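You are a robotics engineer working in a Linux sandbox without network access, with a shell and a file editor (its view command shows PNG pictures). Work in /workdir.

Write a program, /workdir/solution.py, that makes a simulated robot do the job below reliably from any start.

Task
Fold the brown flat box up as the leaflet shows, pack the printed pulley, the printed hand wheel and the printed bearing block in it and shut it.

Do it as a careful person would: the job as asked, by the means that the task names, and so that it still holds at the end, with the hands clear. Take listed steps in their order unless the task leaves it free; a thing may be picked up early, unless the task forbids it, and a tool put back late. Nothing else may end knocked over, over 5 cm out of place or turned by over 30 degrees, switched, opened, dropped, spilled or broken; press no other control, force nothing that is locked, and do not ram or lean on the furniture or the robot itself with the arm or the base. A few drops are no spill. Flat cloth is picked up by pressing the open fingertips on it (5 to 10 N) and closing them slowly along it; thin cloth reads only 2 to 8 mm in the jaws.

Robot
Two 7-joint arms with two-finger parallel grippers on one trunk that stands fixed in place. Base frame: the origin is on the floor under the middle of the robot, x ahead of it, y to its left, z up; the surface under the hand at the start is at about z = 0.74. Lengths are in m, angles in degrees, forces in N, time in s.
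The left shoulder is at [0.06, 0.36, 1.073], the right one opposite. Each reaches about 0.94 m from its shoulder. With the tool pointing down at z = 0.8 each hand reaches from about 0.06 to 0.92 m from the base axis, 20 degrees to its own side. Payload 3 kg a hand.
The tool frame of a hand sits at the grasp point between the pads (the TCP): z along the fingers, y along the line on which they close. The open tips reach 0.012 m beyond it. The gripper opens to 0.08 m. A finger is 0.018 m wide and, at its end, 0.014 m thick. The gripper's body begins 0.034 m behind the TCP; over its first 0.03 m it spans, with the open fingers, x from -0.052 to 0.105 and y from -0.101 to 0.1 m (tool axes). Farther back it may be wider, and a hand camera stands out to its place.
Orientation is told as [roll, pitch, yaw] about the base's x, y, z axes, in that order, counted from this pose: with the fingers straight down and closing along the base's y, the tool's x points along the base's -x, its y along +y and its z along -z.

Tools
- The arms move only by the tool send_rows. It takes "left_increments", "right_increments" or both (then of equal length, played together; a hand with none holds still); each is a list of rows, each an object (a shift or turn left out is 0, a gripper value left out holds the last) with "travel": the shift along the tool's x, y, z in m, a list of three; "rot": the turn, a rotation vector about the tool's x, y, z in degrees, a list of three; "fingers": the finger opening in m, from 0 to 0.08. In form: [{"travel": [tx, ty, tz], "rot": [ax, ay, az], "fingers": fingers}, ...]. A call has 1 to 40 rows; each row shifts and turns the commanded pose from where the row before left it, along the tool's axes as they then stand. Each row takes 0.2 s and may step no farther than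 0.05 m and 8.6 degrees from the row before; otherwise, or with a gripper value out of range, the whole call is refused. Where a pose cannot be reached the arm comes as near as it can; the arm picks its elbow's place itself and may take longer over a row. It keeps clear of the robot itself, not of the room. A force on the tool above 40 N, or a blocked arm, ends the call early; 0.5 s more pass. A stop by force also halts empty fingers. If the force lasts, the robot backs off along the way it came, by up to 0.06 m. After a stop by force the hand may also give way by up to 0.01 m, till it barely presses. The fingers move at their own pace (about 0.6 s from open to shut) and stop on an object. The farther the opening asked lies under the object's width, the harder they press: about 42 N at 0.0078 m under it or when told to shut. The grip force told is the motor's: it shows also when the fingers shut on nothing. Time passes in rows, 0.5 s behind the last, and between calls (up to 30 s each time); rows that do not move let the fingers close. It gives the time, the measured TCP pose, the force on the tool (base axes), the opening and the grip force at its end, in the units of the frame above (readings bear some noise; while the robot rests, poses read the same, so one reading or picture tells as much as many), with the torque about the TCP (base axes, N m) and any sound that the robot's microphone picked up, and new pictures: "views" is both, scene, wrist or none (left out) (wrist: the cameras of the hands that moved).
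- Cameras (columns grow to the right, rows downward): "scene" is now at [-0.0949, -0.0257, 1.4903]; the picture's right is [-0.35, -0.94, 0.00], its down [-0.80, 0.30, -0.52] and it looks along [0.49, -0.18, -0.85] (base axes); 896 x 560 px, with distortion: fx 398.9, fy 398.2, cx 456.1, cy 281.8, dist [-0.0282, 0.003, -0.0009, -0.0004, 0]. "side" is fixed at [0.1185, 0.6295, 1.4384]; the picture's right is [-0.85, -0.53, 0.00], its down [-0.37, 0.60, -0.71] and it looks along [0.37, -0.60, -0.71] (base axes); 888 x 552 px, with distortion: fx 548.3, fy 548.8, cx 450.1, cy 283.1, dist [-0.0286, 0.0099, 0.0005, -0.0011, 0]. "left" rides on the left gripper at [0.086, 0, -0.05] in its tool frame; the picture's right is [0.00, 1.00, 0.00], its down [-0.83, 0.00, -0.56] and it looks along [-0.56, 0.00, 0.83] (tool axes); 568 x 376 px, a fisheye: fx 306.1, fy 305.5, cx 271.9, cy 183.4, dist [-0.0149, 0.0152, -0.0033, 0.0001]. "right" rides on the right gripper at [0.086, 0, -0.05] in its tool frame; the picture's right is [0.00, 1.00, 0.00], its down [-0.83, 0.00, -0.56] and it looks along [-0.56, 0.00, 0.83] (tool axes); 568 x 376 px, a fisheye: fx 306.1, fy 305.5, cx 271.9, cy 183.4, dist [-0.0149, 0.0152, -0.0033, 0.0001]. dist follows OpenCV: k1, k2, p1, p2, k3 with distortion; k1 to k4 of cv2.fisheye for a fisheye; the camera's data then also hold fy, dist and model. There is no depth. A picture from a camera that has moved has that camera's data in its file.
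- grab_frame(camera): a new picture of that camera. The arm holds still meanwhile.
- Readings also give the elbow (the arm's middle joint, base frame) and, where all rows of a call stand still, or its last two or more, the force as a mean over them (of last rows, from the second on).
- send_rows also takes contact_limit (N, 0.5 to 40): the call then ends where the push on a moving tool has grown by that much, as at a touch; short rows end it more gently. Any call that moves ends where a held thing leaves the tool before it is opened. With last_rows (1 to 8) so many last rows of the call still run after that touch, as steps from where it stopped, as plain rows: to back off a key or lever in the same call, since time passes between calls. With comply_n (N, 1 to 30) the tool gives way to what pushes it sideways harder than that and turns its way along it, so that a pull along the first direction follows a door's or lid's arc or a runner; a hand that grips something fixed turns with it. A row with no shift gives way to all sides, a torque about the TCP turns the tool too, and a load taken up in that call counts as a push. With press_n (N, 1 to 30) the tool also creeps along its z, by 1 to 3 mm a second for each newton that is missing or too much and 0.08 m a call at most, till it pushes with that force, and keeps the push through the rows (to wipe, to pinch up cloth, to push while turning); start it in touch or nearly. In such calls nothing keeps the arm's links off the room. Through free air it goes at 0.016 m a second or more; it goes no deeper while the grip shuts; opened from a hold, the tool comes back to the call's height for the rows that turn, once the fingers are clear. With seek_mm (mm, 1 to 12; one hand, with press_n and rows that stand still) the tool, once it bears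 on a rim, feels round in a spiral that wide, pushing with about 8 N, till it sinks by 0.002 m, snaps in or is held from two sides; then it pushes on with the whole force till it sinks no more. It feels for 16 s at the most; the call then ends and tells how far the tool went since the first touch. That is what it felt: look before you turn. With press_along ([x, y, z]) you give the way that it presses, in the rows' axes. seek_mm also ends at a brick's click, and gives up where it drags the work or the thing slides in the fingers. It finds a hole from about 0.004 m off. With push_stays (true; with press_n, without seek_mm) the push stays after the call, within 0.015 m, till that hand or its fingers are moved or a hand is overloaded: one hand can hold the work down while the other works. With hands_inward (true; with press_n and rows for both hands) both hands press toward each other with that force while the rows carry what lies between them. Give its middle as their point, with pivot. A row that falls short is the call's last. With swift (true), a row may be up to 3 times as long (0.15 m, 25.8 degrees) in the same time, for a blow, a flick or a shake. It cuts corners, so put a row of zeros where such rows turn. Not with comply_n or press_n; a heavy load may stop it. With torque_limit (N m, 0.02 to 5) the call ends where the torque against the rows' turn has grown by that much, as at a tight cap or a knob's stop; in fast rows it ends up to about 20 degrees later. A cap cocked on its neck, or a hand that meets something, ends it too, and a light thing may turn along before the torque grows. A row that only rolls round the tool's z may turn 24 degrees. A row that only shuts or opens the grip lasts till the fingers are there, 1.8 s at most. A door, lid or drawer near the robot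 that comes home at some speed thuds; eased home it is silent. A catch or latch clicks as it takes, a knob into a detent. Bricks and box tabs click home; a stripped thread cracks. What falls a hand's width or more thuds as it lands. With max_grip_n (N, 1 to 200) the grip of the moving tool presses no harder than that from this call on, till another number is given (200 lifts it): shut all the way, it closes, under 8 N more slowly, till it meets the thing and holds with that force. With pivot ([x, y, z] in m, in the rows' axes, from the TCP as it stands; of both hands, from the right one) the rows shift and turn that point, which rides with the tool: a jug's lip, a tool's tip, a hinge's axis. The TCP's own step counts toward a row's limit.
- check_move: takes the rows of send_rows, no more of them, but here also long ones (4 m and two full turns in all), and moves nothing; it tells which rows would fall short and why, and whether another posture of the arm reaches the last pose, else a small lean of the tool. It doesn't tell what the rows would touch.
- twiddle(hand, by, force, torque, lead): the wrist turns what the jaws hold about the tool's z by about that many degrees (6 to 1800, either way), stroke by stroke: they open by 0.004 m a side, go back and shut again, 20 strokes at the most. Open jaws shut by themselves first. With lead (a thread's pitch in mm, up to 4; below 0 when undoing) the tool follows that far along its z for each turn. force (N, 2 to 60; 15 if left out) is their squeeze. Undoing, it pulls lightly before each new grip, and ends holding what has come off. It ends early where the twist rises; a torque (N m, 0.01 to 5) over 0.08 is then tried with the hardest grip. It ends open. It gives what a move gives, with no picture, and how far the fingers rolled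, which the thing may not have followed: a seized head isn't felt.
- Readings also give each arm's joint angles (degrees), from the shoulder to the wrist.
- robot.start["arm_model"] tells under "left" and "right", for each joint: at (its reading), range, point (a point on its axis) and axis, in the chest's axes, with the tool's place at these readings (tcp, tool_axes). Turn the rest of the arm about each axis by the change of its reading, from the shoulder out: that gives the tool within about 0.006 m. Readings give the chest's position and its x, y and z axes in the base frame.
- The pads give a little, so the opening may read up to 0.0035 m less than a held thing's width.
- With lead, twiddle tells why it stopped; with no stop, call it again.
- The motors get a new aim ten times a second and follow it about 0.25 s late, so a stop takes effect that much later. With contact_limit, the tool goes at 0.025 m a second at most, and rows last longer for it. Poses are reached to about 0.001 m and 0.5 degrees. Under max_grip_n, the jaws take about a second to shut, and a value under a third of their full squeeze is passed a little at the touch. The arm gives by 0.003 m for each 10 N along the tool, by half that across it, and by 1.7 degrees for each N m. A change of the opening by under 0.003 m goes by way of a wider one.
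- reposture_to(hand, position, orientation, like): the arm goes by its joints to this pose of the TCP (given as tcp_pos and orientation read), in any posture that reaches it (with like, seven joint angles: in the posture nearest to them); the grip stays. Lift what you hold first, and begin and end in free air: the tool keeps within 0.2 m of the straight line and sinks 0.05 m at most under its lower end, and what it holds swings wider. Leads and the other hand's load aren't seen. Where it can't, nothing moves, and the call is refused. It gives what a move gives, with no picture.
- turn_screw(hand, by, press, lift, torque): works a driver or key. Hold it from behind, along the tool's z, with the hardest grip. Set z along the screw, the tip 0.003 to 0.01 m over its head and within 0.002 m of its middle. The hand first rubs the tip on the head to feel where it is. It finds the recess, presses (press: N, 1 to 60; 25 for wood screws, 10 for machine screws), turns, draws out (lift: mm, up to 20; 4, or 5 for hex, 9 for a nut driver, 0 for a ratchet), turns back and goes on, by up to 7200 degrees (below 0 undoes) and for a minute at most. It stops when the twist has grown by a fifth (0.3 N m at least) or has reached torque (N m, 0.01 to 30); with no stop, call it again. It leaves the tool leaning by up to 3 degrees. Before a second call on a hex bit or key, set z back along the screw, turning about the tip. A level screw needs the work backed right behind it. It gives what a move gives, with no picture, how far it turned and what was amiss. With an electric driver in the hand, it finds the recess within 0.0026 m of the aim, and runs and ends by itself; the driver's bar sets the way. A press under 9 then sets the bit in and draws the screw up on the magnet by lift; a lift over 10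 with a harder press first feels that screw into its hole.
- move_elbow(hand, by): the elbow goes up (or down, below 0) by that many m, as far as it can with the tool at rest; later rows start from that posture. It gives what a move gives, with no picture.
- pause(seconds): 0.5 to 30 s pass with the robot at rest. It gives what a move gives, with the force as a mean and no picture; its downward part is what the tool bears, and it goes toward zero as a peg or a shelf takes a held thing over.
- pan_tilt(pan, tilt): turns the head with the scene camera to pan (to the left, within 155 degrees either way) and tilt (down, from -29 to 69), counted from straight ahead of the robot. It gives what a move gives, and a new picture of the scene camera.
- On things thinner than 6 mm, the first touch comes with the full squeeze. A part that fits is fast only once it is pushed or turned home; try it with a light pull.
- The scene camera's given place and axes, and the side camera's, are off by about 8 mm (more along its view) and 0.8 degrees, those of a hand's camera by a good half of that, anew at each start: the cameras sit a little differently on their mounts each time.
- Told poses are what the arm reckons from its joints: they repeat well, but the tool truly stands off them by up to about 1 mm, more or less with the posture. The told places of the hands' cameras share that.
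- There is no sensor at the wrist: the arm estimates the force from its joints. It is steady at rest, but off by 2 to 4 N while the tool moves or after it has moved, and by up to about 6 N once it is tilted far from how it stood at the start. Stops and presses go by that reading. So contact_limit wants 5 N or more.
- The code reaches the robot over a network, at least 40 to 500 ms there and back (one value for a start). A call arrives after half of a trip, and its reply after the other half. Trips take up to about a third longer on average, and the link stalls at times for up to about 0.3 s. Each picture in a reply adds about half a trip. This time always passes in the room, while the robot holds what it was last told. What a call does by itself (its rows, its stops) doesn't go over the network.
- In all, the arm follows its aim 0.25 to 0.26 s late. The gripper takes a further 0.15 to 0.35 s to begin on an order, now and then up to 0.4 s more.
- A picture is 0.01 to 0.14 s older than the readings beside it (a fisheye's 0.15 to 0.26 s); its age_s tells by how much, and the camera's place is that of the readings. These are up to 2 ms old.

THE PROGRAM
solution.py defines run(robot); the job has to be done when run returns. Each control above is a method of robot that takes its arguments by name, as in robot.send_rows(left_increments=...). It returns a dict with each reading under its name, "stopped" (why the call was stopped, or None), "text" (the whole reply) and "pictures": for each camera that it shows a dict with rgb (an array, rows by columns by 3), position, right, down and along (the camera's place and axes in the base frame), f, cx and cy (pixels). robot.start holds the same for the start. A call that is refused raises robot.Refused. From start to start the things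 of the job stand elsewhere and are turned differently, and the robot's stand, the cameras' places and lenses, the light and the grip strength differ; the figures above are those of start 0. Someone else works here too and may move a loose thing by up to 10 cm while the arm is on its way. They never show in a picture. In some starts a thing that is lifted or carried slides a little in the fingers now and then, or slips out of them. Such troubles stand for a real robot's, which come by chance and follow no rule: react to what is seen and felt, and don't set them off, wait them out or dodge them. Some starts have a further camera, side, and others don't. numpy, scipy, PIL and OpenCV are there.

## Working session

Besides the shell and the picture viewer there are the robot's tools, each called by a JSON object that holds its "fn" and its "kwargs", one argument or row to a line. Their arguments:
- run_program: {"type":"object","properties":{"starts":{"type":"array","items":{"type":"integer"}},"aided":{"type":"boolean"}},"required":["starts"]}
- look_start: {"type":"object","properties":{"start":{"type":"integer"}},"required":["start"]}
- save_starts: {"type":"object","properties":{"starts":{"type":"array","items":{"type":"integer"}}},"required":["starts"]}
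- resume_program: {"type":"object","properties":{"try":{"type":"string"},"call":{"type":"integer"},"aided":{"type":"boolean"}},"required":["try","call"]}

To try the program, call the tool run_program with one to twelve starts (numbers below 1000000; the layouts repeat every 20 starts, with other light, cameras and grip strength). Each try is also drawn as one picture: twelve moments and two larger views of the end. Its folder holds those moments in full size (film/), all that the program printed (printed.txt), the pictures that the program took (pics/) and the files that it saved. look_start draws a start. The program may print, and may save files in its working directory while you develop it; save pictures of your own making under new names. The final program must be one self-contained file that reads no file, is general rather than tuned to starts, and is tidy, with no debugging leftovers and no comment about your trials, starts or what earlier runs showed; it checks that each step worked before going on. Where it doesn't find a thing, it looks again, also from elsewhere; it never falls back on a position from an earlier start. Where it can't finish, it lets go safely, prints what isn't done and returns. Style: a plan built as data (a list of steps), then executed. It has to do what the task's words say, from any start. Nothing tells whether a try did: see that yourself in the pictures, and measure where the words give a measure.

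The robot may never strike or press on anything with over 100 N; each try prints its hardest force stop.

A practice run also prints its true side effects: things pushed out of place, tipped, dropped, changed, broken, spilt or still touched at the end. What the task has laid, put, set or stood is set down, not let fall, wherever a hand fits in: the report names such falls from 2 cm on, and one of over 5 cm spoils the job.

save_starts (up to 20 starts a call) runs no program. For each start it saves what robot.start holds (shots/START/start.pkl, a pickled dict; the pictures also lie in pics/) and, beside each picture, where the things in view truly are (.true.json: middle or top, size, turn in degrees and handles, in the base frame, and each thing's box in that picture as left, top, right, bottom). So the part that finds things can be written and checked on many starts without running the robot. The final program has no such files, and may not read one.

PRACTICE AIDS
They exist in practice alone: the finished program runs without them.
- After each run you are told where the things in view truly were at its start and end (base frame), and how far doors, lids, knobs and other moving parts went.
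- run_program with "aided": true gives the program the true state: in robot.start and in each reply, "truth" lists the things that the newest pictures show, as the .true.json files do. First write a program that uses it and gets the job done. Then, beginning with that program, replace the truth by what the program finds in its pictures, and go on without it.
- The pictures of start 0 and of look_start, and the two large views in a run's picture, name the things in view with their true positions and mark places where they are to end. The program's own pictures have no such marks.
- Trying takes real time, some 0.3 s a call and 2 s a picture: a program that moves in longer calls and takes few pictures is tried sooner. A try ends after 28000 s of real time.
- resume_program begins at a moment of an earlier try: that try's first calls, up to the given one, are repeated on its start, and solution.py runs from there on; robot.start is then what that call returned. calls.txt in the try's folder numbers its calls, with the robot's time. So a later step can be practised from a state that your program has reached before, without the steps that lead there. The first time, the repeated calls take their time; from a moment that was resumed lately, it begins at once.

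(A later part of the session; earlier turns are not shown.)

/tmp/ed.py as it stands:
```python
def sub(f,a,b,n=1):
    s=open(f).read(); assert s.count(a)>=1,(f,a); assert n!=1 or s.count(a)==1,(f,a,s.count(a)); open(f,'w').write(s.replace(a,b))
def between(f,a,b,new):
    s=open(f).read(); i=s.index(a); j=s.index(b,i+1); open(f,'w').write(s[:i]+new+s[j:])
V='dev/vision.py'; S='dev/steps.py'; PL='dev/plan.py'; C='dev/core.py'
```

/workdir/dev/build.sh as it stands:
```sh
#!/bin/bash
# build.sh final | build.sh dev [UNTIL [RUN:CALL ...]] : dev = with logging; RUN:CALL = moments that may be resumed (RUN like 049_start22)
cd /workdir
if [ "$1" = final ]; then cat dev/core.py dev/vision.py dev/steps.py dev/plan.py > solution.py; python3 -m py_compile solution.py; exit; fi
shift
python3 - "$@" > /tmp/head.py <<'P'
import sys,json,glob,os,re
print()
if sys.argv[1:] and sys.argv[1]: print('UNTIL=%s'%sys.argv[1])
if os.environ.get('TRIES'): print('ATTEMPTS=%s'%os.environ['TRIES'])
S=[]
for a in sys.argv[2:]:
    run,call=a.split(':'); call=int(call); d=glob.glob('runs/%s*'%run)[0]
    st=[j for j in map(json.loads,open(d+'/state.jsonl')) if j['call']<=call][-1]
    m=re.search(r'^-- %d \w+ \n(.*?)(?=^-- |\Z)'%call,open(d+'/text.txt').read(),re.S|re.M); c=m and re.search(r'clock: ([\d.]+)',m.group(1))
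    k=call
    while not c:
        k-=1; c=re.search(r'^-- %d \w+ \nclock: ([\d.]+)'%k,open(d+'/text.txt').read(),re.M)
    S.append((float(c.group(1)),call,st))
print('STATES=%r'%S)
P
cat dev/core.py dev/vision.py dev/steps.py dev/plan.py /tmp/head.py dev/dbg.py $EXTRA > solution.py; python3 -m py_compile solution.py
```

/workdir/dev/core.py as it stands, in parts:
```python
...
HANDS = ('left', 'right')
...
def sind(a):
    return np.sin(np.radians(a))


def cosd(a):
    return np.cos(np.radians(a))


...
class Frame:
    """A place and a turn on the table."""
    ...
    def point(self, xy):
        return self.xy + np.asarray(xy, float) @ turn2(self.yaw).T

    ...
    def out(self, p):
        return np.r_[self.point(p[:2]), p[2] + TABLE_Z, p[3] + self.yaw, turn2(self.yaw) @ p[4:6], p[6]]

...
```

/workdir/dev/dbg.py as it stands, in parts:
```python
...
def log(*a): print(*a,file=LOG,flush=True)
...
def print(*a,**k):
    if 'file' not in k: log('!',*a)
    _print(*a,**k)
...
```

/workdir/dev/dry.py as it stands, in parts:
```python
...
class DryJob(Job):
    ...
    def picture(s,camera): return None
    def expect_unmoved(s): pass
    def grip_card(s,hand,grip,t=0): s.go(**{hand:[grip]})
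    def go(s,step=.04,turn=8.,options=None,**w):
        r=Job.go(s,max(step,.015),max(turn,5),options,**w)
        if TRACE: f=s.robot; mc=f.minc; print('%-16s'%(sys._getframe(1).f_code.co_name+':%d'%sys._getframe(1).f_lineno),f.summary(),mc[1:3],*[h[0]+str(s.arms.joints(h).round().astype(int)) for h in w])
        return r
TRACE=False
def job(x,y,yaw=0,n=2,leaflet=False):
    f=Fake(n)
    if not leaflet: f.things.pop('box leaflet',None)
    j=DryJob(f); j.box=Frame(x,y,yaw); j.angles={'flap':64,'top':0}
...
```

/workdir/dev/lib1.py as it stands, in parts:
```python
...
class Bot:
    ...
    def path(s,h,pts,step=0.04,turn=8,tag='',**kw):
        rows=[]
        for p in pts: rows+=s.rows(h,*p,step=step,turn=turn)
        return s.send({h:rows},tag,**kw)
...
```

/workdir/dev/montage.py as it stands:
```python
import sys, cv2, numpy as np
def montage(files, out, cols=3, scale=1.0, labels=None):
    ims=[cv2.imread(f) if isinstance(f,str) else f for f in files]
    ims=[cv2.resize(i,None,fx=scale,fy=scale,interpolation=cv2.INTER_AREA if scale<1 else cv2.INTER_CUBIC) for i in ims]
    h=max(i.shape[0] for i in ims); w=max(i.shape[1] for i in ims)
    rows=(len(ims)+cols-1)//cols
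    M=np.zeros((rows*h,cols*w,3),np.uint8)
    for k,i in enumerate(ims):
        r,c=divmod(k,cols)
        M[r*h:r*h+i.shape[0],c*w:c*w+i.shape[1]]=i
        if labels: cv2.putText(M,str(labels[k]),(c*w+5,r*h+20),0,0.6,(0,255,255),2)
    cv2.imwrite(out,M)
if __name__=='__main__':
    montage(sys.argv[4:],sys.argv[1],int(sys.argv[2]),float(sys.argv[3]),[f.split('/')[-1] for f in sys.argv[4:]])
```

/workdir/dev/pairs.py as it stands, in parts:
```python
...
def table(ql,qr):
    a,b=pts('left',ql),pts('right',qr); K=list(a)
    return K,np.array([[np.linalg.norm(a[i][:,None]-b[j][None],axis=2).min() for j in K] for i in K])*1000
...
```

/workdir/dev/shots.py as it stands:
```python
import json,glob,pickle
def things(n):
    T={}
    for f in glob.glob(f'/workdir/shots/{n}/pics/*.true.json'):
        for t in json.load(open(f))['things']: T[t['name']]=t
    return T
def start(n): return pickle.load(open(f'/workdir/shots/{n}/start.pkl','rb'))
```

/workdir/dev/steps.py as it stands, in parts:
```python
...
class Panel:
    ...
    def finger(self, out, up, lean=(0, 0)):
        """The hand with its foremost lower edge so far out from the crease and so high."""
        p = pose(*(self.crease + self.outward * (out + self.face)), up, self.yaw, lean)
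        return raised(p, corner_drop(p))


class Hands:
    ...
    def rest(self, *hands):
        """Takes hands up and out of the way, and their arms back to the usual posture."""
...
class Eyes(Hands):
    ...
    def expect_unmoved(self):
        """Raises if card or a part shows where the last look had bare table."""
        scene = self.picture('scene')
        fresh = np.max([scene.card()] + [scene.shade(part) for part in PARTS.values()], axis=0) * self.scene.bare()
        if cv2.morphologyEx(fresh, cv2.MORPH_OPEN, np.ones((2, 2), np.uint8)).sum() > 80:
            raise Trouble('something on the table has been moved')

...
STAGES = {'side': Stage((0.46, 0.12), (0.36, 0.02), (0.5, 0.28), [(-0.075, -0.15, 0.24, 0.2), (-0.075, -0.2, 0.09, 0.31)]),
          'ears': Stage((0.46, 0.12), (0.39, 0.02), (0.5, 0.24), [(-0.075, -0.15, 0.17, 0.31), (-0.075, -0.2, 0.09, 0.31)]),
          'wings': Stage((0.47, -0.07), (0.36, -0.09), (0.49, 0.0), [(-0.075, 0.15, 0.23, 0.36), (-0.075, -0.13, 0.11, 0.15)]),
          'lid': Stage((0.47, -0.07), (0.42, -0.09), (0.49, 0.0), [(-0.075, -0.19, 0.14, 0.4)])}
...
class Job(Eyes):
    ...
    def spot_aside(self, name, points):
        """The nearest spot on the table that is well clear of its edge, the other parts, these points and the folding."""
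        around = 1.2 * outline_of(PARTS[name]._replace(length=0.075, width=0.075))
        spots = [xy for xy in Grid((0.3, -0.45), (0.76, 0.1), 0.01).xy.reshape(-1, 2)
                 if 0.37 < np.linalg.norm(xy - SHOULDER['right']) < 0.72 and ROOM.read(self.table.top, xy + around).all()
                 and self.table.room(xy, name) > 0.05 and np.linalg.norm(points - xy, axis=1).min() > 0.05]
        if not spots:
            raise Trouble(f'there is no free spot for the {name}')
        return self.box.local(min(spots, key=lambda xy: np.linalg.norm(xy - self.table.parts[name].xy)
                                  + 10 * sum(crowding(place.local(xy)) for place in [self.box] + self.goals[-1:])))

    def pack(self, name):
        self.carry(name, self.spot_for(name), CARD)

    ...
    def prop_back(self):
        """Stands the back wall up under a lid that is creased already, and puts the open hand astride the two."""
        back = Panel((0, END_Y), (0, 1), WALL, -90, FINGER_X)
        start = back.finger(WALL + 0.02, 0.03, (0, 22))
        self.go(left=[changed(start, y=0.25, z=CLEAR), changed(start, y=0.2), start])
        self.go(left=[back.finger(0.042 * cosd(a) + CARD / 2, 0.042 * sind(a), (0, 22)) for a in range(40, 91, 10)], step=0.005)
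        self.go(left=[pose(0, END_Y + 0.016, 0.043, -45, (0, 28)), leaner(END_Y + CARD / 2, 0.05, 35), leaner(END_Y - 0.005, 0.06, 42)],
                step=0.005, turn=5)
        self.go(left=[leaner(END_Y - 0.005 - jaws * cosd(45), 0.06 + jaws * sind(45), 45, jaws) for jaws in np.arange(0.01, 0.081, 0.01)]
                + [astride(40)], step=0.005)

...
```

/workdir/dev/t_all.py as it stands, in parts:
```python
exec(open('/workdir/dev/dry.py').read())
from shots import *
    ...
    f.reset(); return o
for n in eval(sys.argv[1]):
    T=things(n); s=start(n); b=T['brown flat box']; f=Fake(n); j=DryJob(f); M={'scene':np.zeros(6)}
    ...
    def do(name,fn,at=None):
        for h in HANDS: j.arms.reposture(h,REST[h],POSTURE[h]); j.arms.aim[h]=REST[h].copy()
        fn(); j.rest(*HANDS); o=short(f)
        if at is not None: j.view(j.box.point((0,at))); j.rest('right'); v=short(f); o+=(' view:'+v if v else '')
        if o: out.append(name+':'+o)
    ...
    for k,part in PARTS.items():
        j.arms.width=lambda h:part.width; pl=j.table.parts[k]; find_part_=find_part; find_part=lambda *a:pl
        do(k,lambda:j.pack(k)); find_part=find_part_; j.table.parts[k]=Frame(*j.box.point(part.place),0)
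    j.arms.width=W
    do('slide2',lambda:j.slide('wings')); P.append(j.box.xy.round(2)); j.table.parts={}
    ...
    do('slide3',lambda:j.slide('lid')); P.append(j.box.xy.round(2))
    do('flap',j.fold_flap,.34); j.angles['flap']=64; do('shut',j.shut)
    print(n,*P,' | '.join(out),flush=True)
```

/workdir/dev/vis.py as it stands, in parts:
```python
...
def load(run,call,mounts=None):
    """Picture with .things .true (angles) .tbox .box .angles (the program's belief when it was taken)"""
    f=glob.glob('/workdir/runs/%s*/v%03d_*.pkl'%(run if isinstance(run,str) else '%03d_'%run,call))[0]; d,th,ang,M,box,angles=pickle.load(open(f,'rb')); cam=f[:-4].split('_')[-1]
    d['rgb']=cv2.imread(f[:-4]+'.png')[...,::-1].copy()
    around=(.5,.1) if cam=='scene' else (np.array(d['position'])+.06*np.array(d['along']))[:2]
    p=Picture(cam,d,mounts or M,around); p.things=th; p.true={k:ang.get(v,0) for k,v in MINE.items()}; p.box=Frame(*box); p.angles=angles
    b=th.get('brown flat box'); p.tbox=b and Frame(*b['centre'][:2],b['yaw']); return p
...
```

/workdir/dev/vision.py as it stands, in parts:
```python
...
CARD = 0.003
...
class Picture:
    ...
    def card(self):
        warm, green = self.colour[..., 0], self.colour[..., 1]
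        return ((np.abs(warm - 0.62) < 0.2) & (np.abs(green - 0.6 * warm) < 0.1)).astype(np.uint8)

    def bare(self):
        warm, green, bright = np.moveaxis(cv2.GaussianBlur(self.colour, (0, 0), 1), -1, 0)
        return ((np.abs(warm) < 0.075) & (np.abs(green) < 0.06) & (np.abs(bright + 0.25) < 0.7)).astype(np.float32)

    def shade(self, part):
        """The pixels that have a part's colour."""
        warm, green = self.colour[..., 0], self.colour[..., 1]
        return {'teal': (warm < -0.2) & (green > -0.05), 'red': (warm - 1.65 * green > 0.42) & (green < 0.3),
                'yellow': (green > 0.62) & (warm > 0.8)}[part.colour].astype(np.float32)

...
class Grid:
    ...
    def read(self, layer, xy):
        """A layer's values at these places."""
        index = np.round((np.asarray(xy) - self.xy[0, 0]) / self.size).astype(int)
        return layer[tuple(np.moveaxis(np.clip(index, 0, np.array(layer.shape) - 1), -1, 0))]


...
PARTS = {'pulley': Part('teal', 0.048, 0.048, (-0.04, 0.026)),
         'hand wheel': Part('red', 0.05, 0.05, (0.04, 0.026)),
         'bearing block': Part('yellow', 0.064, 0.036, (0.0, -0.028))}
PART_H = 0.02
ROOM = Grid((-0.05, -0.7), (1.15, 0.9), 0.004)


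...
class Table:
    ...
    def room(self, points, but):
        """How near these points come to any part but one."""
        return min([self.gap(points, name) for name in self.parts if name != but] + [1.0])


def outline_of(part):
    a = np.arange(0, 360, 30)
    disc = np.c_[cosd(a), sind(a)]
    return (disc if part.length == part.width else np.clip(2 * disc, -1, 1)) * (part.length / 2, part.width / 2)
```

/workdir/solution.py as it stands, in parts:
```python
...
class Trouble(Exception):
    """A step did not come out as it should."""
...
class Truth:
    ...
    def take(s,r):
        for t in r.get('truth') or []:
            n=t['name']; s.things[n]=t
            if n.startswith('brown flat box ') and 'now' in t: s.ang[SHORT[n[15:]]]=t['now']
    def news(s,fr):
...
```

```bash
cd /workdir && python3 - <<'P'
exec(open('/tmp/ed.py').read())
sub(S,"back.finger(0.042 * cosd(a) + CARD / 2, 0.042 * sind(a), (0, 22))","back.finger(0.038 * cosd(a) + CARD / 2, 0.038 * sind(a), (0, 22))")
sub(S,"self.table.room(xy, name) > 0.05 and","self.table.room(xy, name) > 0.055 and")
sub(S,"around = 1.2 * outline_of(PARTS[name]._replace(length=0.075, width=0.075))","around = 0.045 * CIRCLE")
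sub(V,'''    a = np.arange(0, 360, 30)
    disc = np.c_[cosd(a), sind(a)]
    return (disc if part.length == part.width else np.clip(2 * disc, -1, 1))''','''    return (CIRCLE if part.length == part.width else np.clip(2 * CIRCLE, -1, 1))''')
sub(V,"PART_H = 0.02\n","PART_H = 0.02\nCIRCLE = np.array([(cosd(a), sind(a)) for a in range(0, 360, 30)])\n")
D='dev/dry.py'
sub(D,"    def expect_unmoved(s): pass\n",'''    def expect_unmoved(s): pass
    def repack(s): pass
    def look(s,*a,**k): s.rest(*HANDS)
    def felt(s,h): return np.array([0,0,20.])
    def carry(s,name,spot,level):
        global find_part
        W,F=s.arms.width,find_part; pl=s.table.parts[name]; s.arms.width=lambda h:PARTS[name].width; find_part=lambda *a:pl
        Job.carry(s,name,spot,level); s.arms.width=W; find_part=F; s.table.parts[name]=Frame(*s.box.point(spot),s.box.yaw)
        if not level: s.notes=getattr(s,'notes',[])+['%s %s>%s'%(name[:6],pl.xy.round(2),s.box.point(spot).round(2))]
''')
T='dev/t_all.py'
between(T,"        j.arms.width=lambda h:part.width","    j.arms.width=W","        do(k,lambda:j.pack(k))\n")
sub(T,"do('shut',j.shut)","do('shut',j.shut); j.angles.update(back=53,lid=55); do('reshut',j.shut)")
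sub(T,"print(n,*P,' | '.join(out),flush=True)","print(n,*P,' | '.join(out),*getattr(j,'notes',[]),flush=True)")
sub(T,"for n in eval(sys.argv[1]):","if os.environ.get('HIGH'):\n    for k in('side','ears'): STAGES[k]=STAGES[k]._replace(high=(.5,float(os.environ['HIGH'])))\nfor n in eval(sys.argv[1]):")
P
(OMP_NUM_THREADS=1 python3 dev/t_all.py "range(20)" > /tmp/d1.txt 2>&1 &  HIGH=0.13 OMP_NUM_THREADS=1 python3 dev/t_all.py "range(20)" > /tmp/d2.txt 2>&1; wait); cat /tmp/d1.txt; echo; cat /tmp/d2.txt
```

```text
0 [0.39 0.13] [0.46 0.12] [ 0.42 -0.06] [ 0.46 -0.07] nwing: f13
1 [0.46 0.12] [0.45 0.12] [ 0.47 -0.07] [ 0.47 -0.07] nwing: f14
2 [0.46 0.13] [0.45 0.13] [ 0.47 -0.07] [ 0.47 -0.01] nwing: f14
3 [0.41 0.2 ] [0.45 0.14] [ 0.42 -0.06] [ 0.43 -0.  ] near: f17 | hand wheel: j2 | nwing: f13 | flap: f19
4 [0.46 0.12] [0.45 0.12] [ 0.47 -0.07] [ 0.47 -0.07] near: f17 | nwing: f14
5 [0.5  0.13] [0.49 0.13] [ 0.47 -0.07] [ 0.47 -0.07] near: f20 | nwing: f14
6 [0.4  0.15] [0.46 0.18] [ 0.42 -0.07] [ 0.47 -0.07] nwing: f14
7 [0.37 0.2 ] [0.43 0.2 ] [ 0.39 -0.07] [ 0.47 -0.03] near: f18 | nwing: f13
8 [0.42 0.23] [0.47 0.19] [ 0.43 -0.07] [ 0.47 -0.01] near: f16 | far: L12 | fwing: L14 | nwing: f14
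9 [0.39 0.12] [0.46 0.12] [ 0.4  -0.07] [ 0.47 -0.03] near: f19 | far: L15 | nwing: f13
10 [0.44 0.2 ] [0.43 0.2 ] [ 0.47 -0.07] [ 0.47 -0.02] near: f19 | nwing: f14
11 [0.46 0.12] [0.45 0.12] [ 0.47 -0.07] [ 0.47 -0.07] nwing: f14
12 [0.42 0.12] [0.41 0.12] [ 0.47 -0.07] [ 0.47 -0.07] near: f16 | nwing: f14
13 [0.46 0.12] [0.45 0.12] [ 0.47 -0.07] [ 0.47 -0.07] near: f19 | nwing: f14
14 [0.47 0.12] [0.46 0.12] [ 0.47 -0.07] [ 0.47 -0.07] nwing: f14
15 [0.5  0.22] [0.49 0.22] [ 0.47 -0.07] [ 0.47 -0.01] near: f19 | nwing: f14
16 [0.46 0.12] [0.45 0.12] [ 0.47 -0.07] [ 0.47 -0.07] near: f19 | nwing: f14
17 [0.47 0.15] [0.48 0.14] [ 0.47 -0.07] [ 0.47 -0.07] nwing: f14
18 [0.46 0.18] [0.5  0.15] [ 0.47 -0.06] [ 0.42 -0.  ] near: f18 | nwing: f14 | flap: f18
19 [0.47 0.15] [0.48 0.14] [ 0.47 -0.07] [ 0.47 -0.01] near: f17 | nwing: f14

0 [0.39 0.13] [0.46 0.12] [ 0.42 -0.06] [ 0.46 -0.07] nwing: f13
1 [0.46 0.12] [0.45 0.12] [ 0.47 -0.07] [ 0.47 -0.07] nwing: f14
2 [0.46 0.13] [0.45 0.13] [ 0.47 -0.07] [ 0.47 -0.01] nwing: f14
3 [0.4  0.12] [0.45 0.13] [ 0.42 -0.06] [ 0.43 -0.  ] near: f17 | slideE: j0 | hand wheel: j2 | nwing: f13 | flap: f19 pulley [ 0.31 -0.05]>[ 0.51 -0.13]
4 [0.46 0.12] [0.45 0.12] [ 0.47 -0.07] [ 0.47 -0.07] near: f17 | nwing: f14
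5 [0.5  0.13] [0.49 0.13] [ 0.47 -0.07] [ 0.47 -0.07] near: f20 | nwing: f14
6 [0.39 0.13] [0.38 0.13] [ 0.42 -0.07] [ 0.47 -0.07] nwing: f14
7 [0.37 0.13] [0.39 0.13] [ 0.39 -0.07] [ 0.47 -0.03] near: f18 | nwing: f13 hand w [ 0.41 -0.08]>[ 0.43 -0.13] bearin [ 0.51 -0.04]>[ 0.53 -0.06]
8 [0.4  0.13] [0.39 0.13] [ 0.43 -0.07] [ 0.47 -0.01] near: f16 | fwing: L14 | nwing: f14 pulley [ 0.33 -0.01]>[ 0.37 -0.15]
9 [0.39 0.12] [0.46 0.12] [ 0.4  -0.07] [ 0.47 -0.03] near: f19 | far: L15 | nwing: f13
10 [0.37 0.13] [0.39 0.13] [ 0.47 -0.07] [ 0.47 -0.02] near: f19 | nwing: f14 pulley [ 0.38 -0.09]>[ 0.38 -0.15]
11 [0.46 0.12] [0.45 0.12] [ 0.47 -0.07] [ 0.47 -0.07] nwing: f14
12 [0.42 0.12] [0.41 0.12] [ 0.47 -0.07] [ 0.47 -0.07] near: f16 | nwing: f14
13 [0.46 0.12] [0.45 0.12] [ 0.47 -0.07] [ 0.47 -0.07] near: f19 | nwing: f14
14 [0.47 0.12] [0.46 0.12] [ 0.47 -0.07] [ 0.47 -0.07] nwing: f14
15 [0.46 0.13] [0.45 0.13] [ 0.47 -0.07] [ 0.47 -0.01] near: f19 | nwing: f14 pulley [ 0.45 -0.06]>[ 0.44 -0.15]
16 [0.46 0.12] [0.45 0.12] [ 0.47 -0.07] [ 0.47 -0.07] near: f19 | nwing: f14
17 [0.48 0.13] [0.47 0.13] [ 0.47 -0.07] [ 0.47 -0.07] nwing: f14
18 [0.46 0.13] [0.45 0.13] [ 0.47 -0.06] [ 0.42 -0.  ] near: f18 | nwing: f14 | flap: f18 hand w [ 0.38 -0.07]>[ 0.33 -0.09]
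19 [0.47 0.15] [0.49 0.13] [ 0.47 -0.07] [ 0.47 -0.01] near: f17 | nwing: f14
```

```bash
cd /workdir && cat > /tmp/unm.py <<'P'
exec(open('dev/vis.py').read())
for d in sorted(glob.glob('runs/055_*')):
    run=d[5:]; L=open(d+'/log.txt').read()
    steps=[(int(m.group(1)),m.group(2)) for m in re.finditer(r'^>c(\d+) t\d+ (.*) J1',L,re.M)]
    sc=sorted(int(f.split('/v')[-1][:3]) for f in glob.glob(d+'/v*_scene.pkl')); out=[]
    for c,name in steps[1:]:
        a=[x for x in sc if x<=c][-1]; b=[x for x in sc if c<x<=c+4]
        if not b or 'pack' in name: continue
        p,q=load(run,a),load(run,b[0]); f=lambda m:int(cv2.morphologyEx(m*p.bare(),cv2.MORPH_OPEN,np.ones((2,2),np.uint8)).sum())
        out.append('%d/%d'%(f(q.card()),f(np.max([q.shade(k) for k in PARTS.values()],0))))
    print(run,*out)
P
python3 /tmp/unm.py
```

```text
055_start43 0/0 0/0 0/0 0/0 0/0 0/0 0/0 0/0 0/0 0/0 0/0 0/0 0/0 0/0 6/0 0/0 0/0 0/0 0/0 9/0
055_start47 0/0 0/0 0/0 0/0 0/0 0/0 0/0 14/20 0/0 0/0 0/0 0/0 0/0
055_start48 0/0 0/0 0/0 0/0 0/0 0/0 0/0 0/0 0/0 0/0 0/0 0/0 0/0 0/0 0/0 0/0 0/0 0/0 0/0
055_start49 0/0 0/0 0/0 0/0 0/0 0/0 0/0 0/0 0/0 0/0 0/0 0/0 0/0 0/0 16/0 0/0
055_start61 0/0 0/0 0/0 0/0 0/0 0/0 0/0 0/0 0/0 0/0 0/0 0/0 0/0 0/0 12/0 0/0
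055_start64 0/0 0/0 0/0 0/0 0/0 0/0 0/0 0/0 0/0 0/0 0/0 0/0 0/0 0/0 0/0 0/0
055_start66 0/0 0/0 0/0 0/0 0/0 0/0 0/0 0/0 0/0 0/0 0/0 0/0 0/0 0/0 4/0 0/0
055_start70 0/0 0/0 0/0 0/0 0/0 0/0 0/0 0/0 0/0 0/0 0/0 0/0 0/0 0/0 4/0 0/0
055_start75 0/0 0/0 0/0 0/0 0/0 0/0 0/0 0/0 0/0 0/0 0/0
055_start78 0/0 0/0 0/0 0/0 0/0 0/0 0/0 0/0 0/0 0/0 0/0 0/0 0/0 0/0 0/0 0/0 0/0 0/0 0/0 0/0
```

```bash
cd /workdir && python3 - <<'P'
exec(open('/tmp/ed.py').read())
s=open(S).read()
if '6 * scene.shade' not in s: sub(S,"[scene.shade(part) for part in PARTS.values()]","[6 * scene.shade(part) for part in PARTS.values()]")
import sys; sys.path.insert(0,'dev')
from shots import *
L={n:things(n)['brown flat box']['centre'][:2] for n in range(20)}
open('dev/layouts.txt','w').write('LAYOUTS=%r\n'%L)
P
cat > /tmp/faults_body.py <<'P'
FAULT={11:'miss1',12:'abort',13:'miss3',10:'low',8:'low'}
_run2=run
def run(robot):
    c=[t for t in robot.start['truth'] if t['name']=='brown flat box'][0]['centre'][:2]
    n=min(LAYOUTS,key=lambda k:np.linalg.norm(np.subtract(LAYOUTS[k],c))); fault=FAULT.get(n,''); log('layout',n,'fault',fault)
    if fault=='low':
        for k in('side','ears'): STAGES[k]=STAGES[k]._replace(high=(.5,.13))
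    if fault.startswith('miss') or fault=='abort':
        _t=tucker; count=[0]
        def t(y,z,lean=20):
            count[0]+=(y,z)==(-0.125,0.04)
            if fault=='abort' and count[0]==1 and y==-0.088: raise Trouble('injected abort')
            return _t(min(y,-0.125) if fault!='abort' and z>0.05 and count[0]<=int(fault[-1]) else y,z,lean)
        globals()['tucker']=t
    _run2(robot)
P
cat dev/layouts.txt /tmp/faults_body.py > dev/faults.py; EXTRA=dev/faults.py dev/build.sh dev && tail -22 solution.py | cut -c1-160 && grep -n "def tuck_flap" -A34 dev/steps.py
```

```text
        self.scene=self.picture('scene'); self.table=Table(self.scene,self.box,self.angles)
Job.__init__=init
ALL=list(PLAN); _run=run
def run(robot):
    robot=Spy(robot); PLAN[:]=ALL[(lambda S:S.get('number',0)+(S.get('number',0)>3 and 'stage' not in S))(globals().get('STATE',{})):globals().get('UNTIL',99)]
    _run(robot)
LAYOUTS={0: [0.352, 0.003], 1: [0.525, 0.082], 2: [0.466, 0.125], 3: [0.401, 0.124], 4: [0.518, 0.104], 5: [0.555, 0.124], 6: [0.473, 0.158], 7: [0.398, 0.258],
FAULT={11:'miss1',12:'abort',13:'miss3',10:'low',8:'low'}
_run2=run
def run(robot):
    c=[t for t in robot.start['truth'] if t['name']=='brown flat box'][0]['centre'][:2]
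    n=min(LAYOUTS,key=lambda k:np.linalg.norm(np.subtract(LAYOUTS[k],c))); fault=FAULT.get(n,''); log('layout',n,'fault',fault)
    if fault=='low':
        for k in('side','ears'): STAGES[k]=STAGES[k]._replace(high=(.5,.13))
    if fault.startswith('miss') or fault=='abort':
        _t=tucker; count=[0]
        def t(y,z,lean=20):
            count[0]+=(y,z)==(-0.125,0.04)
            if fault=='abort' and count[0]==1 and y==-0.088: raise Trouble('injected abort')
            return _t(min(y,-0.125) if fault!='abort' and z>0.05 and count[0]<=int(fault[-1]) else y,z,lean)
        globals()['tucker']=t
    _run2(robot)
729:    def tuck_flap(self):
730-        """Lowers the lid while the other hand pushes the flap in behind the front wall."""
731-        def lower(angles, newtons, **ways):
732-            self.go(left=[self.loaded('left', astride(a), np.array([0, 0.5, newtons])) for a in angles], **ways, step=0.003, turn=1.2)
733-
734-        now = self.at('right')
735-        self.go(right=[raised(now, 0.012), changed(now, y=-0.15, z=0.07)], step=0.02)
736-        self.arms.settle('right')
737-        for _ in range(3):
738-            self.go(right=[tucker(-0.125, 0.04, 30)], step=0.015)
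739-            self.go(right=[tucker(-END_Y - CARD / 2, 0.04, 30)], step=0.004)
740-            lower((33, 26), 3)
741-            self.go(right=[tucker(-0.115, 0.04, 30), tucker(-0.118, 0.078)], step=0.008)
742-            lower((19,), 3)
743-            self.go(right=[tucker(-0.1, 0.078), tucker(-0.088, 0.069), tucker(-0.078, 0.065)], step=0.003)
744-            lower((16, 12), 5)
745-            lower((8,), 5, right=[tucker(-0.0805, 0.065), tucker(-0.083, 0.065)])
746-            self.go(right=[tucker(-0.125, 0.065)], step=0.01)
747-            lower((4, 0, -2), 6)
748-            if self.reached('left')[2] < astride(1)[2]:
749-                break
750-            lower((4, 12, 20, 30, 40), 0)
751-        else:
752-            raise Trouble('the flap did not go in')
753-        self.arms.pause(6)
754-        self.go(left=[raised(self.at('left'), 0.012)], step=0.002)
755-        self.go(left=[raised(self.at('left'), 0.08)], step=0.015)
756-
757-    def is_shut(self):
758-        self.look([{'back': 90, 'lid': a, 'flap': 90} for a in (90, 85, 80, 70, 60, 45, 30, 15)]
759-                  + [{'back': b, 'lid': a} for b in range(80, -1, -10) for a in (60, 45, 30, 15, 0)], at=None)
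760-        return self.angles['back'] > 80 and self.opening() < 4
761-
762-
763-def crowding(xy):
```

```bash
cd /workdir; ls; ls dev; cat dev/build.sh; wc -l solution.py dev/core.py dev/vision.py dev/steps.py dev/plan.py; cat dev/faults.py
```

```text
__pycache__
dev
pics
runs
shots
solution.py
start0
both.py
build.sh
cam.py
clr.py
core.py
core_v3.py
core_v4.py
core_v5.py
ctrl.npy
dbg.py
dbg_v3.py
dry.py
e1.py
e2.py
e3.py
e4.py
e5.py
e6.py
e7.py
e8.py
e9.py
fake.py
faults.py
fitk.py
fitprobe.py
fitprobe2.py
fitprobe3.py
keyposes.py
kin.py
layouts.txt
lib0.py
lib1.py
m0.png
m1.png
montage.py
pairs.py
plan.py
plan_v5.py
shots.py
show.sh
steps.py
steps_v1.py
steps_v2.py
steps_v3.py
steps_v4.py
steps_v5.py
t_all.py
t_fake.py
t_fake2.py
t_look.py
t_trace.py
vis.py
vision.py
vision_v4.py
vision_v5.py
x1.py
#!/bin/bash
# build.sh final | build.sh dev [UNTIL [RUN:CALL ...]] : dev = with logging; RUN:CALL = moments that may be resumed (RUN like 049_start22)
cd /workdir
if [ "$1" = final ]; then cat dev/core.py dev/vision.py dev/steps.py dev/plan.py > solution.py; python3 -m py_compile solution.py; exit; fi
shift
python3 - "$@" > /tmp/head.py <<'P'
import sys,json,glob,os,re
print()
if sys.argv[1:] and sys.argv[1]: print('UNTIL=%s'%sys.argv[1])
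if os.environ.get('TRIES'): print('ATTEMPTS=%s'%os.environ['TRIES'])
S=[]
for a in sys.argv[2:]:
    run,call=a.split(':'); call=int(call); d=glob.glob('runs/%s*'%run)[0]
    st=[j for j in map(json.loads,open(d+'/state.jsonl')) if j['call']<=call][-1]
    m=re.search(r'^-- %d \w+ \n(.*?)(?=^-- |\Z)'%call,open(d+'/text.txt').read(),re.S|re.M); c=m and re.search(r'clock: ([\d.]+)',m.group(1))
    k=call
    while not c:
        k-=1; c=re.search(r'^-- %d \w+ \nclock: ([\d.]+)'%k,open(d+'/text.txt').read(),re.M)
    S.append((float(c.group(1)),call,st))
print('STATES=%r'%S)
P
cat dev/core.py dev/vision.py dev/steps.py dev/plan.py /tmp/head.py dev/dbg.py $EXTRA > solution.py; python3 -m py_compile solution.py
  1486 solution.py
   181 dev/core.py
   340 dev/vision.py
   798 dev/steps.py
    48 dev/plan.py
  2853 total
LAYOUTS={0: [0.352, 0.003], 1: [0.525, 0.082], 2: [0.466, 0.125], 3: [0.401, 0.124], 4: [0.518, 0.104], 5: [0.555, 0.124], 6: [0.473, 0.158], 7: [0.398, 0.258], 8: [0.474, 0.153], 9: [0.425, 0.117], 10: [0.456, 0.218], 11: [0.504, 0.071], 12: [0.413, 0.177], 13: [0.581, 0.018], 14: [0.514, 0.09], 15: [0.527, 0.221], 16: [0.441, 0.073], 17: [0.541, 0.047], 18: [0.398, 0.236], 19: [0.47, 0.148]}
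FAULT={11:'miss1',12:'abort',13:'miss3',10:'low',8:'low'}
_run2=run
def run(robot):
    c=[t for t in robot.start['truth'] if t['name']=='brown flat box'][0]['centre'][:2]
    n=min(LAYOUTS,key=lambda k:np.linalg.norm(np.subtract(LAYOUTS[k],c))); fault=FAULT.get(n,''); log('layout',n,'fault',fault)
    if fault=='low':
        for k in('side','ears'): STAGES[k]=STAGES[k]._replace(high=(.5,.13))
    if fault.startswith('miss') or fault=='abort':
        _t=tucker; count=[0]
        def t(y,z,lean=20):
            count[0]+=(y,z)==(-0.125,0.04)
            if fault=='abort' and count[0]==1 and y==-0.088: raise Trouble('injected abort')
            return _t(min(y,-0.125) if fault!='abort' and z>0.05 and count[0]<=int(fault[-1]) else y,z,lean)
        globals()['tucker']=t
    _run2(robot)
```

{"fn": "run_program", "kwargs": {
  "starts": [91,92,93,94,96,99,43,47,48,75,78,90],
  "aided": true
}}

```text
start 91: the program ran to its end; ended at 1167 s after 621 calls; force stops 12, the hardest at 54 N; side effects: none; picture: runs/056_start91/film.png
truly, at the start (base frame, m): brown flat box middle [0.504, 0.071, 0.741], turned 24.0 degrees; printed pulley middle [0.504, -0.215, 0.75], turned 12.0 degrees; brown flat box inside top [0.504, 0.073, 0.743], turned 24.0 degrees; printed hand wheel middle [0.642, -0.23, 0.75], turned -98.0 degrees; printed bearing block middle [0.632, -0.155, 0.75], turned 180.0 degrees; brown flat box right back ear middle [0.561, 0.223, 0.741], turned to 0.0 degrees (shut 90.0, open 0.0); brown flat box right side middle [0.607, 0.116, 0.741], turned to -0.0 degrees (shut 90.0, open 0.0); brown flat box right lid wing middle [0.505, 0.325, 0.741], turned to 0.0 degrees (shut 90.0, open 0.0); cloth tray middle [0.6, -0.46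, 0.76], turned -90.0 degrees; brown flat box back wall middle [0.458, 0.179, 0.741], turned to -0.0 degrees (shut 90.0, open 0.0); brown flat box right front ear middle [0.654, 0.008, 0.741], turned to -0.0 degrees (shut 90.0, open 0.0); brown flat box lid middle [0.413, 0.281, 0.741], turned to -0.0 degrees (shut 90.0, open 0.0); box leaflet middle [0.893, 0.012, 0.873], turned -81.0 degrees; brown flat box front wall middle [0.551, -0.036, 0.741], turned to -0.0 degrees (shut 90.0, open 0.0); brown flat box inner wall middle [0.574, -0.089, 0.741], turned to 0.0 degrees (shut 90.0, open 0.0); brown flat box left front ear middle [0.449, -0.081, 0.741], turned to -0.0 degrees (shut 90.0, open 0.0)
truly, at the end (base frame, m): brown flat box middle [0.483, -0.255, 0.741], turned -2.0 degrees; printed pulley middle [0.422, -0.312, 0.753], turned 39.0 degrees; brown flat box inside top [0.483, -0.254, 0.743], turned -2.0 degrees; printed hand wheel middle [0.539, -0.315, 0.753], turned -169.0 degrees; printed bearing block middle [0.478, -0.32, 0.753], turned 178.0 degrees; brown flat box lid flap middle [0.485, -0.199, 0.965], turned to -8.7 degrees (shut 90.0, open 0.0); brown flat box right lid wing middle [0.568, -0.187, 0.86], turned to 90.2 degrees (shut 90.0, open 0.0); brown flat box lid middle [0.487, -0.164, 0.864], turned to 56.9 degrees (shut 90.0, open 0.0); brown flat box wall top middle [0.48, -0.344, 0.793], turned to 88.8 degrees (shut 90.0, open 0.0); brown flat box right side middle [0.57, -0.259, 0.767], turned to 89.2 degrees (shut 90.0, open 0.0); brown flat box right front ear middle [0.537, -0.346, 0.767], turned to 89.6 degrees (shut 90.0, open 0.0); brown flat box left lid wing middle [0.404, -0.181, 0.86], turned to 90.3 degrees (shut 90.0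, open 0.0); brown flat box inner wall middle [0.48, -0.34, 0.768], turned to 90.3 degrees (shut 90.0, open 0.0); brown flat box front wall middle [0.48, -0.347, 0.767], turned to 89.4 degrees (shut 90.0, open 0.0); brown flat box right back ear middle [0.545, -0.169, 0.767], turned to 88.2 degrees (shut 90.0, open 0.0); brown flat box left front ear middle [0.422, -0.342, 0.767], turned to 89.6 degrees (shut 90.0, open 0.0)
truly, parts that move: brown flat box right back ear turns from 90 (shut) to 0 (open) degrees: 0 at the start, -9.3 to 151 on the way, 88.2 at the end; brown flat box right side turns from 90 (shut) to 0 (open) degrees: -0 at the start, -0 to 139.1 on the way, 89.2 at the end; brown flat box right lid wing turns from 90 (shut) to 0 (open) degrees: 0 at the start, 0 to 156.6 on the way, 90.2 at the end; brown flat box back wall turns from 90 (shut) to 0 (open) degrees: -0 at the start, -1.9 to 90.5 on the way, 53.7 at the end; brown flat box right front ear turns from 90 (shut) to 0 (open) degrees: -0 at the start, -9.3 to 150.1 on the way, 89.6 at the end; brown flat box lid turns from 90 (shut) to 0 (open) degrees: -0 at the start, -1 to 90.7 on the way, 56.9 at the end; brown flat box front wall turns from 90 (shut) to 0 (open) degrees: -0 at the start, -1.2 to 91 on the way, 89.4 at the end; brown flat box inner wall turns from 90 (shut) to 0 (open) degrees: 0 at the start, -0.6 to 107.4 on the way, 90.3 at the end
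raise the back wall and shut the lid: the flap did not go in
raise the back wall and shut the lid: a move was cut short: stopped in row 3 (right hand): the force on the tool passed its limit at 46 N (the readings are from after the stop); the commanded pose is now the measured one
raise the back wall and shut the lid: a move was cut short: stopped in row 3 (right hand): the force on the tool passed its limit at 54 N (the readings are from after the stop); the commanded pose is now the measured one
raise the back wall and shut the lid: a move was cut short: stopped in row 3 (right hand): the force on the tool passed its limit at 53 N (the readings are from after the stop); the commanded pose is now the measured one
raise the back wall and shut the lid: a move was cut short: stopped in row 3 (right hand): the force on the tool passed its limit at 50 N (the readings are from after the stop); the commanded pose is now the measured one
Not done: raise the back wall and shut the lid

start 92: the program ran to its end; ended at 1128 s after 584 calls; force stops 10, the hardest at 52 N; side effects: none; picture: runs/056_start92/film.png
truly, at the start (base frame, m): brown flat box middle [0.413, 0.176, 0.741], turned 12.0 degrees; printed pulley middle [0.363, -0.192, 0.75], turned -153.0 degrees; brown flat box inside top [0.413, 0.178, 0.743], turned 12.0 degrees; printed hand wheel middle [0.459, -0.192, 0.75], turned -171.0 degrees; printed bearing block middle [0.547, -0.089, 0.75], turned -57.0 degrees; cloth tray middle [0.55, -0.41, 0.76], turned -90.0 degrees; box leaflet middle [0.805, 0.195, 0.873], turned -82.0 degrees; brown flat box right side middle [0.523, 0.199, 0.741], turned to 0.0 degrees (shut 90.0, open 0.0); brown flat box right back ear middle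 [0.499, 0.313, 0.741], turned to 0.0 degrees (shut 90.0, open 0.0); brown flat box right front ear middle [0.547, 0.084, 0.741], turned to -0.0 degrees (shut 90.0, open 0.0); brown flat box right lid wing middle [0.466, 0.425, 0.741], turned to 0.0 degrees (shut 90.0, open 0.0); brown flat box back wall middle [0.389, 0.291, 0.741], turned to -0.0 degrees (shut 90.0, open 0.0); brown flat box front wall middle [0.437, 0.062, 0.741], turned to -0.0 degrees (shut 90.0, open 0.0); tray panel middle [0.705, -0.64, 0.765], turned -90.0 degrees; brown flat box wall top middle [0.443, 0.033, 0.741], turned to -0.0 degrees (shut 90.0, open 0.0); brown flat box lid middle [0.367, 0.401, 0.741], turned to -0.0 degrees (shut 90.0, open 0.0)
truly, at the end (base frame, m): brown flat box middle [0.48, -0.216, 0.741], turned -1.0 degrees; printed pulley middle [0.417, -0.274, 0.753], turned -106.0 degrees; brown flat box inside top [0.48, -0.215, 0.743], turned -1.0 degrees; printed hand wheel middle [0.53, -0.273, 0.753], turned 152.0 degrees; printed bearing block middle [0.472, -0.281, 0.753], turned 179.0 degrees; brown flat box wall top middle [0.478, -0.305, 0.792], turned to 92.4 degrees (shut 90.0, open 0.0); brown flat box right front ear middle [0.535, -0.306, 0.767], turned to 89.6 degrees (shut 90.0, open 0.0); brown flat box inner wall middle [0.478, -0.301, 0.767], turned to 86.8 degrees (shut 90.0, open 0.0); brown flat box front wall middle [0.478, -0.308, 0.767], turned to 89.5 degrees (shut 90.0, open 0.0); brown flat box right side middle [0.567, -0.219, 0.767], turned to 89.6 degrees (shut 90.0, open 0.0); brown flat box left front ear middle [0.42, -0.303, 0.767], turned to 89.6 degrees (shut 90.0, open 0.0); brown flat box right lid wing middle [0.565, -0.073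, 0.863], turned to 92.4 degrees (shut 90.0, open 0.0); cloth tray middle [0.551, -0.432, 0.76], turned -90.0 degrees; brown flat box lid flap middle [0.484, -0.038, 0.949], turned to 64.7 degrees (shut 90.0, open 0.0); brown flat box right back ear middle [0.54, -0.129, 0.767], turned to 88.4 degrees (shut 90.0, open 0.0); brown flat box left side middle [0.393, -0.214, 0.767], turned to 89.6 degrees (shut 90.0, open 0.0)
truly, parts that move: brown flat box right side turns from 90 (shut) to 0 (open) degrees: 0 at the start, 0 to 141.7 on the way, 89.6 at the end; brown flat box right back ear turns from 90 (shut) to 0 (open) degrees: 0 at the start, -14.7 to 151.3 on the way, 88.4 at the end; brown flat box right front ear turns from 90 (shut) to 0 (open) degrees: -0 at the start, -14.8 to 150.5 on the way, 89.6 at the end; brown flat box right lid wing turns from 90 (shut) to 0 (open) degrees: 0 at the start, 0 to 156.6 on the way, 92.4 at the end; brown flat box back wall turns from 90 (shut) to 0 (open) degrees: -0 at the start, -1 to 90.8 on the way, 57.3 at the end; brown flat box front wall turns from 90 (shut) to 0 (open) degrees: -0 at the start, -1.2 to 90.8 on the way, 89.5 at the end; brown flat box wall top turns from 90 (shut) to 0 (open) degrees: -0 at the start, -1 to 97.6 on the way, 92.4 at the end; brown flat box lid turns from 90 (shut) to 0 (open) degrees: -0 at the start, -0.9 to 70.1 on the way, 40.6 at the end
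raise the back wall and shut the lid: injected abort
raise the back wall and shut the lid: a move was cut short: stopped in row 3 (right hand): the force on the tool passed its limit at 52 N (the readings are from after the stop); the commanded pose is now the measured one
raise the back wall and shut the lid: a move was cut short: stopped in row 5 (left hand): the force on the tool passed its limit at 44 N (the readings are from after the stop); the commanded pose is now the measured one
raise the back wall and shut the lid: a move was cut short: stopped in row 2 (right hand): the force on the tool passed its limit at 52 N (the readings are from after the stop); the commanded pose is now the measured one
raise the back wall and shut the lid: a move was cut short: stopped in row 5 (left hand): the force on the tool passed its limit at 44 N (the readings are from after the stop); the commanded pose is now the measured one
Not done: raise the back wall and shut the lid

start 93: the program ran to its end; ended at 1345 s after 613 calls; force stops 11, the hardest at 52 N; side effects: none; picture: runs/056_start93/film.png
truly, at the start (base frame, m): brown flat box middle [0.581, 0.018, 0.741], turned -14.0 degrees; printed pulley middle [0.43, -0.225, 0.75], turned -163.0 degrees; brown flat box inside top [0.581, 0.02, 0.743], turned -14.0 degrees; printed hand wheel middle [0.535, -0.248, 0.75], turned 37.0 degrees; printed bearing block middle [0.728, -0.228, 0.75], turned 48.0 degrees; brown flat box back wall middle [0.609, 0.132, 0.741], turned to -0.0 degrees (shut 90.0, open 0.0); brown flat box lid middle [0.636, 0.241, 0.741], turned to 0.0 degrees (shut 90.0, open 0.0); brown flat box left back ear middle [0.5, 0.159, 0.741], turned to 0.0 degrees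 (shut 90.0, open 0.0); brown flat box right back ear middle [0.718, 0.105, 0.741], turned to 0.0 degrees (shut 90.0, open 0.0); brown flat box left lid wing middle [0.538, 0.269, 0.741], turned to 0.0 degrees (shut 90.0, open 0.0); brown flat box inner wall middle [0.539, -0.151, 0.741], turned to 0.0 degrees (shut 90.0, open 0.0); brown flat box right lid wing middle [0.736, 0.22, 0.741], turned to 0.0 degrees (shut 90.0, open 0.0); brown flat box left side middle [0.472, 0.045, 0.741], turned to 0.0 degrees (shut 90.0, open 0.0); box leaflet middle [0.877, 0.109, 0.873], turned -92.0 degrees; brown flat box wall top middle [0.546, -0.123, 0.741], turned to -0.0 degrees (shut 90.0, open 0.0); brown flat box right side middle [0.69, -0.009, 0.741], turned to 0.0 degrees (shut 90.0, open 0.0)
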